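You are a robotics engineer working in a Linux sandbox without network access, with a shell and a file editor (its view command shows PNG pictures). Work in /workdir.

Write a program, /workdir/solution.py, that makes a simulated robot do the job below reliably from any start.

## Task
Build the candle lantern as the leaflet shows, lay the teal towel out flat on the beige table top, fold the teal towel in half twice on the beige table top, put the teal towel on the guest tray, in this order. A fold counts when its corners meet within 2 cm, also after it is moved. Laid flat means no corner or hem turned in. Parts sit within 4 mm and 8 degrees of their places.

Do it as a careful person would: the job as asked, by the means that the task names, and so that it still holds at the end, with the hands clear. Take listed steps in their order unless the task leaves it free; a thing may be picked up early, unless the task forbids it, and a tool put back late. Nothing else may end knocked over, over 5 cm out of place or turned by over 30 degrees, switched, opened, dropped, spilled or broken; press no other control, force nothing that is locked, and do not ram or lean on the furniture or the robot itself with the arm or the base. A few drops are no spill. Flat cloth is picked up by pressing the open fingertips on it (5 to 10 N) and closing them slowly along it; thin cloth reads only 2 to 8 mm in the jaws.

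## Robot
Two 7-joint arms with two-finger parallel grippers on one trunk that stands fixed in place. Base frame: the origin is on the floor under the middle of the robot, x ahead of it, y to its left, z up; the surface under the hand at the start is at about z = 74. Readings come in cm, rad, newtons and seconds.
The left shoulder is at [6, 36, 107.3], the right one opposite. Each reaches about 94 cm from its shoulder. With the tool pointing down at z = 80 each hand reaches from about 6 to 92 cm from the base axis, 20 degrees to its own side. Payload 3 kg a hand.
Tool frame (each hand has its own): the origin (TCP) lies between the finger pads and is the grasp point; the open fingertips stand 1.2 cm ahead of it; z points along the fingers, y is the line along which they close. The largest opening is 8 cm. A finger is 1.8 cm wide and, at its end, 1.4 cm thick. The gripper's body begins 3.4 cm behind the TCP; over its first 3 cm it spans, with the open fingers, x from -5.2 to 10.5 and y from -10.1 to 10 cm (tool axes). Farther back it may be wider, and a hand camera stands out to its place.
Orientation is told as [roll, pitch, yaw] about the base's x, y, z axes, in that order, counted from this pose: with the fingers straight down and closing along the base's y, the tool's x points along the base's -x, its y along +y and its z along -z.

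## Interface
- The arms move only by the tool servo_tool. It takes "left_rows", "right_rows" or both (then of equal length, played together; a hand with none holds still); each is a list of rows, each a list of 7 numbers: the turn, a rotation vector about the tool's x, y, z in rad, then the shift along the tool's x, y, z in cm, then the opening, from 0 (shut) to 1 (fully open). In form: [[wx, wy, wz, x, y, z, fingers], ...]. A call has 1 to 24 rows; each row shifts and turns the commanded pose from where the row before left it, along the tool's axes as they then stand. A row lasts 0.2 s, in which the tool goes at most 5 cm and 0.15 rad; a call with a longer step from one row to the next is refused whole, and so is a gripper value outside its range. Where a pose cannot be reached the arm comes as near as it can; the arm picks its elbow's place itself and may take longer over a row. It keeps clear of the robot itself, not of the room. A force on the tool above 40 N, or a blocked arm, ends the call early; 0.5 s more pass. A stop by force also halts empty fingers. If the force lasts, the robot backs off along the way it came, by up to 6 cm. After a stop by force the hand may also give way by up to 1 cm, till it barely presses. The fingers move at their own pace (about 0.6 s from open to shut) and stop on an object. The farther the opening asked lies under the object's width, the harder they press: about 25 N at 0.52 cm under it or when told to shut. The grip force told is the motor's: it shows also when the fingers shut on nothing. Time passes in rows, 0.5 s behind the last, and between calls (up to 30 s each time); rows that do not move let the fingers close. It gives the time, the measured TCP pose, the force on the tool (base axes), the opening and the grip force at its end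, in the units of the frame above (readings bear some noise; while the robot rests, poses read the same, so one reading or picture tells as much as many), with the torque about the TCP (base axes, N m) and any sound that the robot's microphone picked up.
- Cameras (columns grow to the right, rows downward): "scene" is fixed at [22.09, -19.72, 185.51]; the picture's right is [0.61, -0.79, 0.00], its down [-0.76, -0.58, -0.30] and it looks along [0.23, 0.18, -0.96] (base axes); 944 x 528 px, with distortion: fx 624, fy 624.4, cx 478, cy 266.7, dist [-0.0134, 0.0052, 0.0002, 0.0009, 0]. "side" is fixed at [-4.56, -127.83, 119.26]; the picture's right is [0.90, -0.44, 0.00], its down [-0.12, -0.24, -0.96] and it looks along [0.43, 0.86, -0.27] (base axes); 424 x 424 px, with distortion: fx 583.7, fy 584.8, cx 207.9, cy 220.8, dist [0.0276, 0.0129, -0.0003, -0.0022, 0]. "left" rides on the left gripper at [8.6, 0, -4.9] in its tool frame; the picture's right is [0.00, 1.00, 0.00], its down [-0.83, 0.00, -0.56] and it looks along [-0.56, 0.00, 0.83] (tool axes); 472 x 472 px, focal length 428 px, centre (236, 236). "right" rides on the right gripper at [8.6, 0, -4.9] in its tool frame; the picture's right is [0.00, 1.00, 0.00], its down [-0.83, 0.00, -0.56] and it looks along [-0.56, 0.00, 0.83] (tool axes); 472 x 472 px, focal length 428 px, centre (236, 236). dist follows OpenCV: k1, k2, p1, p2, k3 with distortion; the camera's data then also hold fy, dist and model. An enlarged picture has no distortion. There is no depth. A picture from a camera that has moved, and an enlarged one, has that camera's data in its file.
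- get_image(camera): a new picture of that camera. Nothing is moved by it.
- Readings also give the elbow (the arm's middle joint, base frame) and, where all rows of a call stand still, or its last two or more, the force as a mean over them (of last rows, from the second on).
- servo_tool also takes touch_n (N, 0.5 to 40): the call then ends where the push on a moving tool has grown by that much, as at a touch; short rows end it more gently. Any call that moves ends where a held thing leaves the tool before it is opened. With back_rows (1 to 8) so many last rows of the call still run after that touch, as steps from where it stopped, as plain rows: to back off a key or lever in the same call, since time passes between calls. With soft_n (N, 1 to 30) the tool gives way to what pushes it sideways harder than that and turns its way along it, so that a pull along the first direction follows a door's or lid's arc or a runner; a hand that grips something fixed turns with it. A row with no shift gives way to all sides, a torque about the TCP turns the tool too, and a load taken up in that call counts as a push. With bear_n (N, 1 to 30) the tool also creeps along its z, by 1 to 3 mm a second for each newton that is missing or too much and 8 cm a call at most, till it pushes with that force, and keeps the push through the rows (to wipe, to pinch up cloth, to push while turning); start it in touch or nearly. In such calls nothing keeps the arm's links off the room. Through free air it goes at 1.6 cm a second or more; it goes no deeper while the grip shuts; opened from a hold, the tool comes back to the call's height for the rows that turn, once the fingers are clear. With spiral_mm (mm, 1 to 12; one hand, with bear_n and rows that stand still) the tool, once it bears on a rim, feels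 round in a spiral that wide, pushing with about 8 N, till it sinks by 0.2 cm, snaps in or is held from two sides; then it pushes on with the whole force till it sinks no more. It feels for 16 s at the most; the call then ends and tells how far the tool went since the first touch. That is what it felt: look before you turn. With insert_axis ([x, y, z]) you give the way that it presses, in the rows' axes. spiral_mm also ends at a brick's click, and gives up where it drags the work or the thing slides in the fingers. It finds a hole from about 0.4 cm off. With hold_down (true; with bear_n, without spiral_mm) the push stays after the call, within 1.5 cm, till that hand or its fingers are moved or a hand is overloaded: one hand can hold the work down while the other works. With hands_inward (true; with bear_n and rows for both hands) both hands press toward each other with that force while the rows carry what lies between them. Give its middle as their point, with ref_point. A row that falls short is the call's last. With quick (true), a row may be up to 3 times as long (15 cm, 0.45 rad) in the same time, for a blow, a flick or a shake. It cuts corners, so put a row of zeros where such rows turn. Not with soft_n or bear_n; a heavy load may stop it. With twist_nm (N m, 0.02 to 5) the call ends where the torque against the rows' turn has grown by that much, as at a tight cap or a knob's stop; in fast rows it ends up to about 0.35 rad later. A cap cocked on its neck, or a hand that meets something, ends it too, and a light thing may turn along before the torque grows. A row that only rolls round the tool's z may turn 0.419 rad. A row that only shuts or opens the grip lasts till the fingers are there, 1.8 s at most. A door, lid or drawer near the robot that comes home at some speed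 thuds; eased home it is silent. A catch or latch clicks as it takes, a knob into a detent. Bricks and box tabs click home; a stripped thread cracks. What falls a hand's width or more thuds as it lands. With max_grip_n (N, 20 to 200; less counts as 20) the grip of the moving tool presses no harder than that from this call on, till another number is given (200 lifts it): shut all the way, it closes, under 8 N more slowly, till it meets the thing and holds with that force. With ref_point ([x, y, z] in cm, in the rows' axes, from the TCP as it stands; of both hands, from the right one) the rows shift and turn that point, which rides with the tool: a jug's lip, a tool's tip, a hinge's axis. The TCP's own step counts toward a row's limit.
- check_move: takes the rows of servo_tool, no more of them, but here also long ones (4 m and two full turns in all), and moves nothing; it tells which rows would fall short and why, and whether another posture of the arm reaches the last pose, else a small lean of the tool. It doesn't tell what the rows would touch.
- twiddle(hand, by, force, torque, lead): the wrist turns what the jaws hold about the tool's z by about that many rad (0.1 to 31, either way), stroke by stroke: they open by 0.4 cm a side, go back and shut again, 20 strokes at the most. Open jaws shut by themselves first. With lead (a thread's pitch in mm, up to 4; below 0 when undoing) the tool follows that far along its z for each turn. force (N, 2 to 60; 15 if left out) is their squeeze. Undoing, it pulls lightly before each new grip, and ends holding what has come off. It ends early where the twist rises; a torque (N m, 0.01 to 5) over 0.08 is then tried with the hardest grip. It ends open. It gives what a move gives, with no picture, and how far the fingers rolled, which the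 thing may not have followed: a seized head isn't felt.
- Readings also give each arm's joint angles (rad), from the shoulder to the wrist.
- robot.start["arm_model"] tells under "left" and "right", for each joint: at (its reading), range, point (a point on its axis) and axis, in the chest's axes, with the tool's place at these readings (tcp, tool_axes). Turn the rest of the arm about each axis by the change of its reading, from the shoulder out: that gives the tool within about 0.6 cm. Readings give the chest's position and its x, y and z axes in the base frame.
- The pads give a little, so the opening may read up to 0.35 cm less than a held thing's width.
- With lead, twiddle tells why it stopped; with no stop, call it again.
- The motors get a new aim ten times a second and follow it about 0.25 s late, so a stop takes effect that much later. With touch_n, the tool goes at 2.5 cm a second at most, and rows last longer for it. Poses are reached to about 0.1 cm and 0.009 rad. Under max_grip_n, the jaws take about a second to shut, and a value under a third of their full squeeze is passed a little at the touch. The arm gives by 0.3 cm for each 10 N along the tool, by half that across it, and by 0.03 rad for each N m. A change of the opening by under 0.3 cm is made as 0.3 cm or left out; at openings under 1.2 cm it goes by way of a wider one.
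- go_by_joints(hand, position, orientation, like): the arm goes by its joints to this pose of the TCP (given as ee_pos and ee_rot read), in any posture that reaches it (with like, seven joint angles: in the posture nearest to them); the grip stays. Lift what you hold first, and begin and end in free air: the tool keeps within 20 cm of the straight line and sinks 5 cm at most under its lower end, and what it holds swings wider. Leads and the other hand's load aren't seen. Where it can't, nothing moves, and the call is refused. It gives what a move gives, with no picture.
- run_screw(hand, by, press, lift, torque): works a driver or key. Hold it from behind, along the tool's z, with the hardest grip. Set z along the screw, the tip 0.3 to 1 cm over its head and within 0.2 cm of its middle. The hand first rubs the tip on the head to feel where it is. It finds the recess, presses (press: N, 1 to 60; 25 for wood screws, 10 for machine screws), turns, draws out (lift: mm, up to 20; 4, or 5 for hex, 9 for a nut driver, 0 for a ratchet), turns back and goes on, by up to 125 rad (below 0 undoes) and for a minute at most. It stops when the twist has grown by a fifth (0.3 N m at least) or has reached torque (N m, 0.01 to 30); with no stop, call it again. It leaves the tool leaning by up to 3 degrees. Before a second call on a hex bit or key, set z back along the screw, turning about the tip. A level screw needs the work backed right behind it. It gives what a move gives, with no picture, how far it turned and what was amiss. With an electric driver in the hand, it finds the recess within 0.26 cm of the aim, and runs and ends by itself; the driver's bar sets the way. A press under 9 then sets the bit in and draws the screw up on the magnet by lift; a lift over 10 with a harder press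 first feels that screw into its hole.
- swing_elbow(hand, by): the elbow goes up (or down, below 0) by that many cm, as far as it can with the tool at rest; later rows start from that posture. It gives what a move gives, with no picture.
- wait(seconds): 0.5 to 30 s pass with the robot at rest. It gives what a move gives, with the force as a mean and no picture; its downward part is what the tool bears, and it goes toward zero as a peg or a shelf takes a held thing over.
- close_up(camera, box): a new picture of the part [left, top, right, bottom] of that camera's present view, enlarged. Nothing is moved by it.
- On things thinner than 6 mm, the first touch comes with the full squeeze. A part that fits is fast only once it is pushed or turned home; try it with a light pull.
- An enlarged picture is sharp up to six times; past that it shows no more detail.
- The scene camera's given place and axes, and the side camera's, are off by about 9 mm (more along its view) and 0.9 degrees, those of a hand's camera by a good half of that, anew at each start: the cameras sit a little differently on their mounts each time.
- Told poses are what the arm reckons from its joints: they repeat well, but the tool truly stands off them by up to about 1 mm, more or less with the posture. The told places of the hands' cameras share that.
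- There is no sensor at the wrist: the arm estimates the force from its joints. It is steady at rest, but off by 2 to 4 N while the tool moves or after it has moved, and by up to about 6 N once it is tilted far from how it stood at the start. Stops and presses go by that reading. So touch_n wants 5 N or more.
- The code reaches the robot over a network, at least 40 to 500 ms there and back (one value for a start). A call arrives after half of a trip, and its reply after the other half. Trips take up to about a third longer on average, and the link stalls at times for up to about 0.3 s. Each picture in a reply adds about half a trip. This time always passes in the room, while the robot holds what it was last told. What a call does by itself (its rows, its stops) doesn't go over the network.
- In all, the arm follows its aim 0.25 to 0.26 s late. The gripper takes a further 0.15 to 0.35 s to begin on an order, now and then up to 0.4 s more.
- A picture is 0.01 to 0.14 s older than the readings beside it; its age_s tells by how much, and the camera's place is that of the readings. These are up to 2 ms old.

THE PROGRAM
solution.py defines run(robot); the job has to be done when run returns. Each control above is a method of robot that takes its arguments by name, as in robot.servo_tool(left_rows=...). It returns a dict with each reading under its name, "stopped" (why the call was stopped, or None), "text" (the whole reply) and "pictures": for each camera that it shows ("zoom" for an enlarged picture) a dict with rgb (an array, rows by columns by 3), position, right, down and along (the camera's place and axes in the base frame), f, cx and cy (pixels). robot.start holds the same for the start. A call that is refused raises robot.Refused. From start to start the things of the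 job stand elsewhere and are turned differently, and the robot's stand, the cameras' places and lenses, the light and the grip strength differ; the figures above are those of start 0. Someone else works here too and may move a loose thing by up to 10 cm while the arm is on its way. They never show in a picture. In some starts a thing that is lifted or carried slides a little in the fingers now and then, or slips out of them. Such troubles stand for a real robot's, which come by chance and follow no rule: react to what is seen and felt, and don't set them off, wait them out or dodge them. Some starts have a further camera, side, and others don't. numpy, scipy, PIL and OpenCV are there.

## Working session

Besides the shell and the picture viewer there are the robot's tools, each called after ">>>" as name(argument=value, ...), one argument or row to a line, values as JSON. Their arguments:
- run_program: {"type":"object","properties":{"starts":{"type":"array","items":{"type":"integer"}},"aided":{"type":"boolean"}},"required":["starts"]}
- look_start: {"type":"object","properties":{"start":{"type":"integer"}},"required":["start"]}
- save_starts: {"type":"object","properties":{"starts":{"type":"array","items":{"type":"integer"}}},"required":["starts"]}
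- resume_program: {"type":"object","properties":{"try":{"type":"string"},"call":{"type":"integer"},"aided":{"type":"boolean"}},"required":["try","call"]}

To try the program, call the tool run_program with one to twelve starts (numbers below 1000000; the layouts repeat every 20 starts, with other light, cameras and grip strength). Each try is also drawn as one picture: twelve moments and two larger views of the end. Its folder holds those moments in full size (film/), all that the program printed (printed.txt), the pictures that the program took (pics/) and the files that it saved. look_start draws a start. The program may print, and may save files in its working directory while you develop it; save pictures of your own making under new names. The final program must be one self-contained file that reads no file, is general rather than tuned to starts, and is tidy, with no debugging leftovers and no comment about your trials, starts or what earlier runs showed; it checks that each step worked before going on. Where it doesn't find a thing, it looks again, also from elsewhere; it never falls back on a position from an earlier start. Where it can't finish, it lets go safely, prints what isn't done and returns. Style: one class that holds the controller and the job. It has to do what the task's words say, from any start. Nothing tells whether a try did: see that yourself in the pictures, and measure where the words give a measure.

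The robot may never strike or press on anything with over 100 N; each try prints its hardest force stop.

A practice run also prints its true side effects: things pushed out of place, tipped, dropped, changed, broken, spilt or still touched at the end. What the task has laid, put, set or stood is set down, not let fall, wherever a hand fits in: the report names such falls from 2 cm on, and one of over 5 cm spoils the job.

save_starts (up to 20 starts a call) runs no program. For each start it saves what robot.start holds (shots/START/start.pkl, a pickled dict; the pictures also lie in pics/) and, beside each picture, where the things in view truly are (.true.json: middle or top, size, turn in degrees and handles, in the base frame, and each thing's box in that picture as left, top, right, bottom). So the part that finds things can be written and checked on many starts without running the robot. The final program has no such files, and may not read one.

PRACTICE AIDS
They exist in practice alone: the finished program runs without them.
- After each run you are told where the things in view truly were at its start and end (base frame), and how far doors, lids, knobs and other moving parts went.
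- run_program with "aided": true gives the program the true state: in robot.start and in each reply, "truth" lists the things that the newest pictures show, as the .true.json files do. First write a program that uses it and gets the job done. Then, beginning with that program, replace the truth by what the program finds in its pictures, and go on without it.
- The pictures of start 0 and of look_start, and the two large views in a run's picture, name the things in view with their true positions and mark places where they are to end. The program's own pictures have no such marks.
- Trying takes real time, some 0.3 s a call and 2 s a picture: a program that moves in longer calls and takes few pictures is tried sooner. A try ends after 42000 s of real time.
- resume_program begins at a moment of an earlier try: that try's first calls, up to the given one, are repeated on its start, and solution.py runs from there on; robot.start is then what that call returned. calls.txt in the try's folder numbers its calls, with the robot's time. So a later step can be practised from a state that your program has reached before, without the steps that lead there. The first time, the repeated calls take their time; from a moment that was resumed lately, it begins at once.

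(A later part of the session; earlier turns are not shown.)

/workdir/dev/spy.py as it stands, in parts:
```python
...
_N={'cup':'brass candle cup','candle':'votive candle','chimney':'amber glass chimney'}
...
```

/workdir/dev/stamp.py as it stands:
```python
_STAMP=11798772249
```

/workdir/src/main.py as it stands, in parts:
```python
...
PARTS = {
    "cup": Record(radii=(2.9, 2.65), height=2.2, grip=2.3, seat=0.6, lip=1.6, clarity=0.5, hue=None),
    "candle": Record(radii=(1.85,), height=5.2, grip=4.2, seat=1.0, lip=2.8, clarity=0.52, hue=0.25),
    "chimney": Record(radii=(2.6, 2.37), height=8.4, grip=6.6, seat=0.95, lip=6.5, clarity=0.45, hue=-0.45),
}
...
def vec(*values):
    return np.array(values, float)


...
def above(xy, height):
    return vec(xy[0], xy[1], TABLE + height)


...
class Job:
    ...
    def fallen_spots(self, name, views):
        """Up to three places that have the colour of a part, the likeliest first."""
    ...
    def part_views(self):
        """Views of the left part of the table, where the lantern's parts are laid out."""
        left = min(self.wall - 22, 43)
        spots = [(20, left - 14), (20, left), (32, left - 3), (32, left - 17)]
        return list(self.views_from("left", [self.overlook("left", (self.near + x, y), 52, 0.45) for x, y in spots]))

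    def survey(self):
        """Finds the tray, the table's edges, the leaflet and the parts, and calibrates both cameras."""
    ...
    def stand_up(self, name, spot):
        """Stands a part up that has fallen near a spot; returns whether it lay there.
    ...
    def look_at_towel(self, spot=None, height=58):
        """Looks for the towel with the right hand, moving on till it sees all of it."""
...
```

```bash
cd /workdir && cat tools/mock.py | head -150; cat dev/spy.py; cat tools/build.sh
```

```text
# crude kinematic stand-in with a painter's renderer, to catch crashes before a real run
import pickle,json,glob,sys,runpy,os,numpy as np,cv2,math
from scipy.spatial.transform import Rotation as Rot
R0=np.diag([-1.,1.,-1.]); A=lambda *a:np.array(a,float)
class Refused(Exception): pass
PP={'brass candle cup':(2.9,2.2,(150,100,20)),'votive candle':(1.85,5.2,(215,205,180)),'amber glass chimney':(2.6,8.4,(170,90,30))}
class M:
    Refused=Refused
    def __init__(s,i):
        s.start=pickle.load(open(f'/workdir/shots/{i}/start.pkl','rb')); s.r={k:v for k,v in s.start.items() if k!='pictures'}
        T={t['name']+('_top' if 'top' in t else ''):t for f in glob.glob(f'/workdir/shots/{i}/pics/*.true.json') for t in json.load(open(f))['things']}
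        s.cx,s.cy=T['beige table top_top']['top'][:2]; s.leaf=T['leaflet']; s.p={n:A(*T[n]['centre'][:2],74) for n in PP}; s.h={}; s.cloth=set()
        c=A(*T['teal towel']['centre'][:2]); s.tw=c+A((-9,-9),(-3,0),(-11,10),(0,6),(9,10),(8,-10)); s.stage=int(sys.argv[2]) if len(sys.argv)>2 else 0
        s.fail=set(map(int,sys.argv[3:])); s.ng=0
    def pose(s,h): return np.array(s.r[h+'_ee_pos']),Rot.from_euler('xyz',s.r[h+'_ee_rot']).as_matrix()@R0
    def servo_tool(s,**k):
        rel=None; s.r['stopped']=None
        for h in('left','right'):
            p,R=s.pose(h); rows=k.get(h+'_rows') or []; assert len(rows)<=24; json.dumps(k)
            for w in rows:
                q=3 if k.get("quick") else 1; assert np.linalg.norm(w[:3])<=0.15*q and np.linalg.norm(w[3:6])<=5*q and 0<=w[6]<=1,w
                p=p+R@w[3:6]; R=R@Rot.from_rotvec(w[:3]).as_matrix(); g=w[6]*8
                if h in s.h:
                    n,o=s.h[h]; fl=74+(0 if p[1]>s.cy-22 else {2.9:.6,1.85:1,2.6:.95}[PP[n][0]]); p[2]=max(p[2],fl-o[2]); s.p[n]=p+o
                    if g>2*PP[n][0]: del s.h[h]
                    else: g=2*PP[n][0]
                elif h in s.cloth:
                    if g>2: s.cloth.discard(h); rel=p
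                    else: g=1.6
                elif g==0 and s.r[h+'_finger_gap']>0:
                    s.ng+=1; n=min(PP,key=lambda n:np.linalg.norm(s.p[n][:2]-p[:2]))
                    if s.ng in s.fail: pass
                    elif np.linalg.norm(s.p[n][:2]-p[:2])<1 and 'bear_n' not in k: s.h[h]=(n,s.p[n]-p); g=2*PP[n][0]
                    elif p[2]<79: s.cloth.add(h); g=1.6
                s.r[h+'_finger_gap']=round(g,2)
            s.r[h+'_ee_pos']=[round(float(x),2) for x in p]; s.r[h+'_ee_rot']=list(Rot.from_matrix(R@R0).as_euler('xyz'))
        if rel is not None and not s.cloth:
            s.stage+=1; x=rel[0]; y=(s.r['left_ee_pos'][1]+s.r['right_ee_pos'][1])/2; B=lambda x,y,a,b:A((x,y),(x+a,y),(x+a,y+b),(x,y+b))
            s.tw=[0,A((x,y-26.7),(x+24.6,y-10.4),(x+17.7,y),(x+24.6,y+10.4),(x,y+26.7)),B(x-4,y-22.3,29.5,44.6),B(x-3.2,y,29.5,22.5),B(x-4,y-11.2,15.5,22.5),B(x-11,rel[1]-5,22.5,15)][min(s.stage,5)]
        s.r['t']+=0.5+0.2*len(k.get('left_rows') or k.get('right_rows')); return dict(s.r)
    def swing_elbow(s,**k): return dict(s.r)
    def wait(s,seconds): return dict(s.r)
    def go_by_joints(s,hand,position,orientation,like=None):
        s.r[hand+"_ee_pos"]=list(position); s.r[hand+"_ee_rot"]=list(orientation); return dict(s.r)
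    def get_image(s,camera):
        c=dict(s.start['pictures'][camera])
        if camera not in('left','right'): return {'pictures':{camera:c}}
        p,R=s.pose(camera); c.update(position=p+R@[8.6,0,-4.9],right=R@[0,1,0],down=R@[-.828,0,-.561],along=R@[-.561,0,.828]); im=np.full((472,472,3),(110,100,85),np.uint8)
        def poly(P,col):
            d=(np.array(P,float)-c['position'])@np.array([c['right'],c['down'],c['along']]).T; o=[]
            for a,b in zip(d,np.roll(d,-1,0)):
                if a[2]>1: o.append(a)
                if (a[2]>1)!=(b[2]>1): o.append(a+(b-a)*(1-a[2])/(b[2]-a[2]))
            if len(o)>2: o=np.array(o); cv2.fillPoly(im,[np.int32(16*(236+427.6*o[:,:2]/o[:,2:]))],col,cv2.LINE_AA,4)
        box=lambda x,y,a,b,z:[(x-a,y-b,z),(x+a,y-b,z),(x+a,y+b,z),(x-a,y+b,z)]; an=np.linspace(0,6.283,48); disc=lambda q,r:q+np.c_[r*np.cos(an),r*np.sin(an),0*an]
        poly(box(s.cx,s.cy,35,65,74),(195,160,112)); a=math.radians(s.leaf['yaw']+90); n=A(math.cos(a),math.sin(a),0); t=A(-n[1],n[0],0); F=A(*s.leaf['centre'][:2],74)-9.65*n; U=14*n+A(0,0,26.5)
        poly([F-21*t,F+21*t,F+21*t+U,F-21*t+U],(200,195,180)); poly(box(s.cx-13,s.cy-34.5,17.5,11,76.2),(95,64,47)); poly(disc(A(s.cx+.5,s.cy-34.5,75.55),2.975),(60,40,30))
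        poly(np.c_[s.tw,np.full(len(s.tw),74.4)],(100,130,115))
        if s.stage==1: poly(np.c_[[s.tw[0],s.tw[0]+(.3,0),s.tw[3]+(-.3,-1),s.tw[3]+(-.6,-1)],np.full(4,74.8)],(70,95,85))
        for n,(r,H,col) in PP.items():
            for z in np.linspace(0,H,25): poly(disc(s.p[n]+[0,0,z],r),tuple(int(v*.7) for v in col))
            poly(disc(s.p[n]+[0,0,H],r),col)
            if r>2: poly(disc(s.p[n]+[0,0,H],r-.24),tuple(int(v*.6) for v in col))
        c['rgb']=im; return {**({'truth':[{'name':'teal towel','own_corners':[[67.6,22.5,74.3],[38.3,22.3,74.3],[38.6,-22.3,74.3],[68.1,-22,74.3]]}]} if os.environ.get('TRUTH') else {}),'pictures':{camera:c},'stopped':None,'text':''}
os.makedirs('/tmp/mock',exist_ok=True); os.chdir('/tmp/mock'); os.system('rm -f p*.pkl')
runpy.run_path(os.environ.get('SOL','/workdir/solution.py'))['run'](M(int(sys.argv[1])))


# ---------------- development logging ----------------
import sys as _sys, pickle as _pickle, traceback as _tb, time as _time
_CAP=620
def _f(x,n=2):
    if isinstance(x,(float,np.floating)): return f'{x:.{n}f}'
    if isinstance(x,np.ndarray): return '['+' '.join(_f(float(v),n) for v in x.ravel())+']' if x.size<=8 else '#'
    if isinstance(x,Record):
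        if hasattr(x,'picture'): return f'v{x.n}'
        if hasattr(x,'area'): return f'towel(area {x.area:.0f} {x.box.length:.1f}x{x.box.width:.1f} at {_f(x.box.middle,1)} ax {_f(x.box.axis)} {"" if x.whole else "CUT "}tips '+' '.join(f'{_f(t.point,0)}{t.angle:.0f}' for t in x.tips[:7])+')'
        return '('+' '.join(f'{k}={_f(v,n)}' for k,v in vars(x).items() if k not in('axes','grips','tips','view'))+')'
    if isinstance(x,dict): return '{'+' '.join(f'{str(k)[:3]}:{_f(v,n)}' for k,v in x.items())+'}'
    if isinstance(x,(list,tuple)): return '('+' '.join(_f(v,n) for v in x[:8])+')'
    return str(x)
class _Spy:
    def __init__(s,r):
        s.r=r; s.start=r.start; s.Refused=r.Refused; s.truth={}; s.n=0; s.calls=0; s.take(r.start); s.stack=[]; s.job=None; s.arm=open('arm.txt','w')
    def take(s,x):
        for t in x.get('truth') or []: s.truth[t['name']+('_top' if 'top' in t else '')]=t
    def __getattr__(s,name):
        def call(**k):
            if s.job.state['t']>_CAP: raise TimeoutError('cap')
            s.calls+=1; x=getattr(s.r,name)(**k); s.take(x)
            if 'left_elbow' in x: print(s.calls,x['t'],s.stack[-1:],*[x[h+q] for h in HANDS for q in('_ee_pos','_elbow','_wrist_force','_finger_gap')],x['left_joint angles'],file=s.arm,flush=True)
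            if name=='get_image':
                s.n+=1; p=dict(x['pictures'][k['camera']]); tag=s.stack[-2] if len(s.stack)>1 else 'x'
                _pickle.dump((p,x.get('truth'),{**{a:b for a,b in s.job.state.items() if a not in('pictures','truth','arm_model')},'hand':k['camera'],'mount':dict(s.job.mount),'wood':dict(s.job.wood)}),open(f'p{s.n:03d}_{tag}_{k["camera"][0]}.pkl','wb'))
            elif x.get('stopped') and 'as was asked' not in x['stopped']: print(f'   !! #{s.calls} {x["stopped"][:110]}')
            return x
        return call
def _tw(spy):
    t=spy.truth.get('teal towel',{}); K=np.array(t.get('own_corners') or [])
    if not len(K): return ''
    return ' '.join(_f(k-[0,0,74],1) for k in K)+f" open {t.get('lies_open')}"
def _wrap(name,truth=None,pose=False):
    fn=getattr(Job,name)
    def w(self,*a,**k):
        spy=self.robot; spy.stack.append(name); out='?'
        try:
            r=fn(self,*a,**k); out=_f(r); 
            if name=='look': r.n=spy.n
            return r
        except RuntimeError as e: out='RAISED '+str(e)[:60]; raise
        finally:
            spy.stack.pop()
            if name!='look':
                st=self.state; ex=truth(self,spy,*a) if truth else ''
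                if pose: ex+=' | '+' '.join(f"{h[0].upper()}{_f(np.array(st[h+'_ee_pos']),1)} g{st[h+'_finger_gap']} f{_f(np.array(st[h+'_wrist_force']),0)}" for h in HANDS if self.at(h)[2]<110 or self.held[h])
                print(f"{st['t']:.0f}s #{spy.calls} {' '*len(spy.stack)}{name} {' '.join(_f(x,1) for x in a if isinstance(x,(str,float)) or hasattr(x,'picture'))} -> {out} {ex}",flush=True)
    setattr(Job,name,w)
_N={'cup':'brass candle cup','candle':'votive candle','chimney':'amber glass chimney'}
def _tp(spy,n):
    t=spy.truth.get(_N.get(n,n)); return f"T{t['centre']} tilt {t.get('tilt')} yaw {t.get('yaw')}" if t else ''
_fl=Job.look
def _look(self,hand):
    spy=self.robot; spy.stack.append('look'); v=_fl(self,hand); spy.stack.pop(); v.n=spy.n; return v
Job.look=_look
_wrap('find_tray',lambda j,s:_f(j.tray)+_tp(s,'guest tray'))
_wrap('find_edges',lambda j,s,v:f"near {j.near:.1f} wall {j.wall:.1f} T{s.truth.get('beige table top_top',{}).get('top')}")
_wrap('find_leaflet',lambda j,s,*v:_f(j.leaflet)+_tp(s,'leaflet'))
_wrap('find_parts',lambda j,s,n,v:' '.join(_tp(s,k).split(' tilt')[0] for k in n))
_wrap('calibrate',lambda j,s,h,*a:_f(j.mount[h],3))
_wrap('foot_offset'); _wrap('sight_ring'); _wrap('search'); _wrap('free_spot'); _wrap('part_views'); _wrap('survey')
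_wrap('pick',lambda j,s,h,n:_tp(s,n),True); _wrap('set_down',None,True); _wrap('insert',lambda j,s,n,b:_tp(s,n)+_tp(s,'guest tray'),True)
_wrap('look_at_towel',lambda j,s,*a:f'v{s.n} T '+_tw(s)); _wrap('pinch',lambda j,s,*a:_tw(s),True); _wrap('take_tip'); _wrap('stretch',None,True); _wrap('spread',lambda j,s,*a:_tw(s),True); _wrap('turn_out',lambda j,s,*a:_tw(s),True); _wrap('release',lambda j,s,*a:_tw(s),True); _wrap('raise_elbow',lambda j,s:str(j.state['left_elbow']))
for _n in('trail','long_edge','lies_flat','spread_by_diagonal','spread_by_edge','first_fold','second_fold','put_on_tray','let_go','seated'): _wrap(_n)
_fg=Job.fingers
def _fingers(self,hands,op,**o):
    p=self.at('right').copy(); r=_fg(self,hands,op,**o)
    if 'spiral_mm' in o: print('   SPIRAL from',_f(p),'by',_f(self.at('right')-p))
    return r
Job.fingers=_fingers
_mv=Job.move
def _move(self,paths,*a,**o):
    r=_mv(self,paths,*a,**o)
    for h,p in paths.items():
        g=[w[0] for w in p if len(w) and w[0] is not None]
        if g and 'touch_n' not in o and np.linalg.norm(g[-1]-self.at(h))>1: print('   SHORT',h,self.robot.stack[-1:],_f(g[-1],1),_f(self.at(h),1),self.state[h+'_joint angles'])
    if self.state['left_elbow'][1]>(self.wall or 60)-9: print('   ELBOW',self.state['left_elbow'])
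    return r
Job.move=_move
_LAY={61.33:0,64.05:1,62.8:2,56.39:3,51.23:4,55.45:5,56.58:6,61.77:7,47.97:8,50.57:9,60.44:10,56.5:11,63.5:12,52.71:13,64.25:14,55.01:15,53.52:16,52.31:17,56.28:18,60.8:19}
def _layout(j): return _LAY.get(j.robot.start['left_ee_pos'][0],-1)
def _job(j): j.run()
def run(robot):
    out=_sys.stdout; _sys.stdout=open('log.txt','w'); spy=_Spy(robot); j=spy.job=Job(spy); t0=_time.time()
    try: _job(j)
    except Exception: _tb.print_exc(file=_sys.stdout)
    print('END',j.state['t'],'real',int(_time.time()-t0)); _sys.stdout.close(); _sys.stdout=out
cd /workdir; cat src/main.py dev/spy.py "$@" > solution.py
```

```bash
cd /workdir; cat tools/sm.py; cat tools/tg.py
```

```text
import sys,re,glob
# compact towel history per start
for d in sorted(glob.glob(f'runs/{sys.argv[1]}_start*')):
    out=[]; n=0
    for l in open(d+'/log.txt'):
        t=l.split('s ')[0]
        if m:=re.search(r' look_at_towel .*area (\d+) .* v(\d+)',l): out.append(f'{m[1]}(v{m[2]})')
        elif m:=re.search(r' (spread_by_diagonal|spread_by_edge|first_fold|second_fold|put_on_tray) +-> (RAISED .{0,45})?',l): out.append({'spread_by_diagonal':'D','spread_by_edge':'E','first_fold':'F1','second_fold':'F2','put_on_tray':'TRAY'}[m[1]]+(f'!{m[2][7:].strip()}!' if m[2] else ''))
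        elif 'lies_flat  -> True' in l: out.append(f'FLAT@{t}')
        elif ' insert chimney' in l and 'RAISED' not in l: out=[x for x in out if x.startswith('[')]+[f'L@{t}']
        elif l.startswith('Setback') and not any(x.startswith('L@') for x in out): out.append('['+l[9:45].strip()+']')
        elif re.match(r'\w*Error|Not done|Done|END',l): out.append(l.strip()[:90])
    print(d[-7:],' '.join(out)); print()
import sys,glob,json,numpy as np
np.set_printoptions(precision=1,suppress=True,floatmode='fixed',linewidth=220,sign=' ')
def D(L): L=np.array(L)[:,:2]; return max(np.linalg.norm(a-b) for a in L for b in L)
for run in sys.argv[1:]:
  for d in sorted(glob.glob(f'runs/{run}_start*')):
    for l in open(d+'/log.txt'):
        if not l.startswith('DATA'): continue
        r=json.loads(l[5:]); L=np.array(r['K'])[r['O']]; tag=r['tag']
        if tag=='flat': print(d[-3:],f"t{r['t']:.0f}",' '.join(f'{k}{r[k]}' for k in('psi','near','far','end','extra','ease','roll') if k in r)); continue
        if tag=='half':
            u=(L[3]-L[0])[:2]; u/=np.linalg.norm(u); M=np.c_[u,[-u[1],u[0]]]; H=L
            print('    half n',(L[1]-L[0])[:2]@M,'f',(L[2]-L[3])[:2]@M,'z',L[:,2]); continue
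        f=lambda L,M=M:str(((np.array(L)[1:,:2]-np.array(L)[0,:2])@M).ravel())+f' z{np.array(L)[3,2]:.1f} D{D(L):.1f}'
        if tag=='packet': print('    pack',f(L),'L1 moved',(L[0]-H[0])[:2]@M,'top',r['top'])
        if tag=='tug': print('     tug',f(L),'| pulled',f(r['C']),f"| drop{r['drop']} b{r['bear']} m{r['m']} i{r['inset']} h{r['h']} d{np.array(r['d'])} g{r['g']} z{r['z']} L1{(L[0]-r['A'][0])[:2]@M}")
        if tag=='tray': print('    tray',f(L,np.array([[0,1],[-1,0.]])),L[0])
```

```bash
cd /workdir && cat > /tmp/smoke.py <<'EOF'
def _job(j):
    j.survey(); j.heap=j.look_at_towel().points[::20]
    for name,ang in (('chimney',0.3),('candle',2.9),('candle',1.4)):
        foot=j.places.pop(name)
        real=Job.fit_fallen
        def fake(j,view,name,spot,ang=ang):
            print('real fit',real(j,view,name,spot))
            top=vec(math.cos(ang),math.sin(ang),0)
            m=j.robot.r.p[_N[name]]
            part=PARTS[name]
            return Record(middle=above(m[:2]-(part.height/2-0.56*part.radii[0])*top[:2],part.radii[0]),tops=[top],score=.7)
        Job.fit_fallen=fake
        print(j.fallen_spots(name,j.part_views()))
        print('RESULT',j.stand_up(name,foot[:2]), j.places.keys())
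        Job.fit_fallen=real
        j.places[name]=j.robot.r.p[_N[name]].copy()
EOF
cat src/main.py dev/spy.py /tmp/smoke.py > /tmp/smoke_sol.py; SOL=/tmp/smoke_sol.py python3 tools/mock.py 7; tail -40 /tmp/mock/log.txt | cut -c1-220
```

```text
4s #3  find_tray  -> v1 (middle=[55.40 -38.50] length=35.00 width=22.00 axis=[1.00 -0.00])
4s #4  find_edges  -> None near 33.4 wall 59.4 TNone
9s #12  part_views  -> (v3 v4 v5 v6) 
9s #12  find_edges  -> None near 33.4 wall 61.0 TNone
11s #14  find_leaflet 0.6 -> None (foot=[78.00 -4.80] back=[1.00 -0.03])
11s #14  find_parts  -> {cup:[59.60 16.90 74.00] can:[41.30 43.60 74.00] chi:[46.40 36.10 74.00]}   
24s #24  calibrate right -> True [-0.002 -0.012 0.088 0.000 -0.000 -0.000]
27s #26  find_tray  -> v13 (middle=[55.40 -38.50] length=35.00 width=22.00 axis=[1.00 -0.00])
36s #33  calibrate left -> True [0.002 0.002 0.222 0.000 -0.000 -0.000]
36s #33 survey  -> None 
41s #36 look_at_towel  -> towel(area 260 20.0x19.8 at [53.0 -9.7] ax [0.00 1.00] tips [43 0]51 [45 -18]75 [63 0]84 [62 -20]106) v17 T 
46s #44 part_views  -> (v18 v19 v20 v21) 
[array([46.6, 36.2])]
real fit None
60s #52 free_spot  -> [46.40 13.50 74.00] 
72s #57 set_down left -> None  | L[46.4 13.5 88.6] g8.0 f[0 0 0]
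RESULT True dict_keys(['cup', 'candle', 'chimney'])
79s #65 part_views  -> (v23 v24 v25 v26) 
[array([41.6, 44.2])]
real fit None
91s #72 free_spot  -> [40.40 -10.50 74.00] 
101s #77 set_down left -> None  | L[40.4 -10.5 88.2] g8.0 f[0 0 0]
real fit None
116s #84 free_spot  -> [40.40 -10.50 74.00] 
125s #89 set_down left -> None  | L[40.4 -10.5 88.2] g8.0 f[0 0 0]
real fit None
141s #96 free_spot  -> [40.40 -10.50 74.00] 
151s #101 set_down left -> None  | L[40.4 -10.5 88.2] g8.0 f[0 0 0]
RESULT False dict_keys(['cup', 'chimney'])
160s #109 part_views  -> (v30 v31 v32 v33) 
[]
real fit None
174s #117 free_spot  -> [40.40 -10.50 74.00] 
184s #122 set_down right -> None  | R[40.4 -10.5 88.2] g8.0 f[0 0 0]
RESULT True dict_keys(['cup', 'chimney', 'candle'])
END 184.39999999999992 real 7
```

```bash
cd /workdir && echo "_STAMP=1$(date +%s)" > dev/stamp.py && sh tools/build.sh dev/stamp.py dev/b4.py && python3 -c "import ast;ast.parse(open('solution.py').read())"
```

```text
(no output)
```

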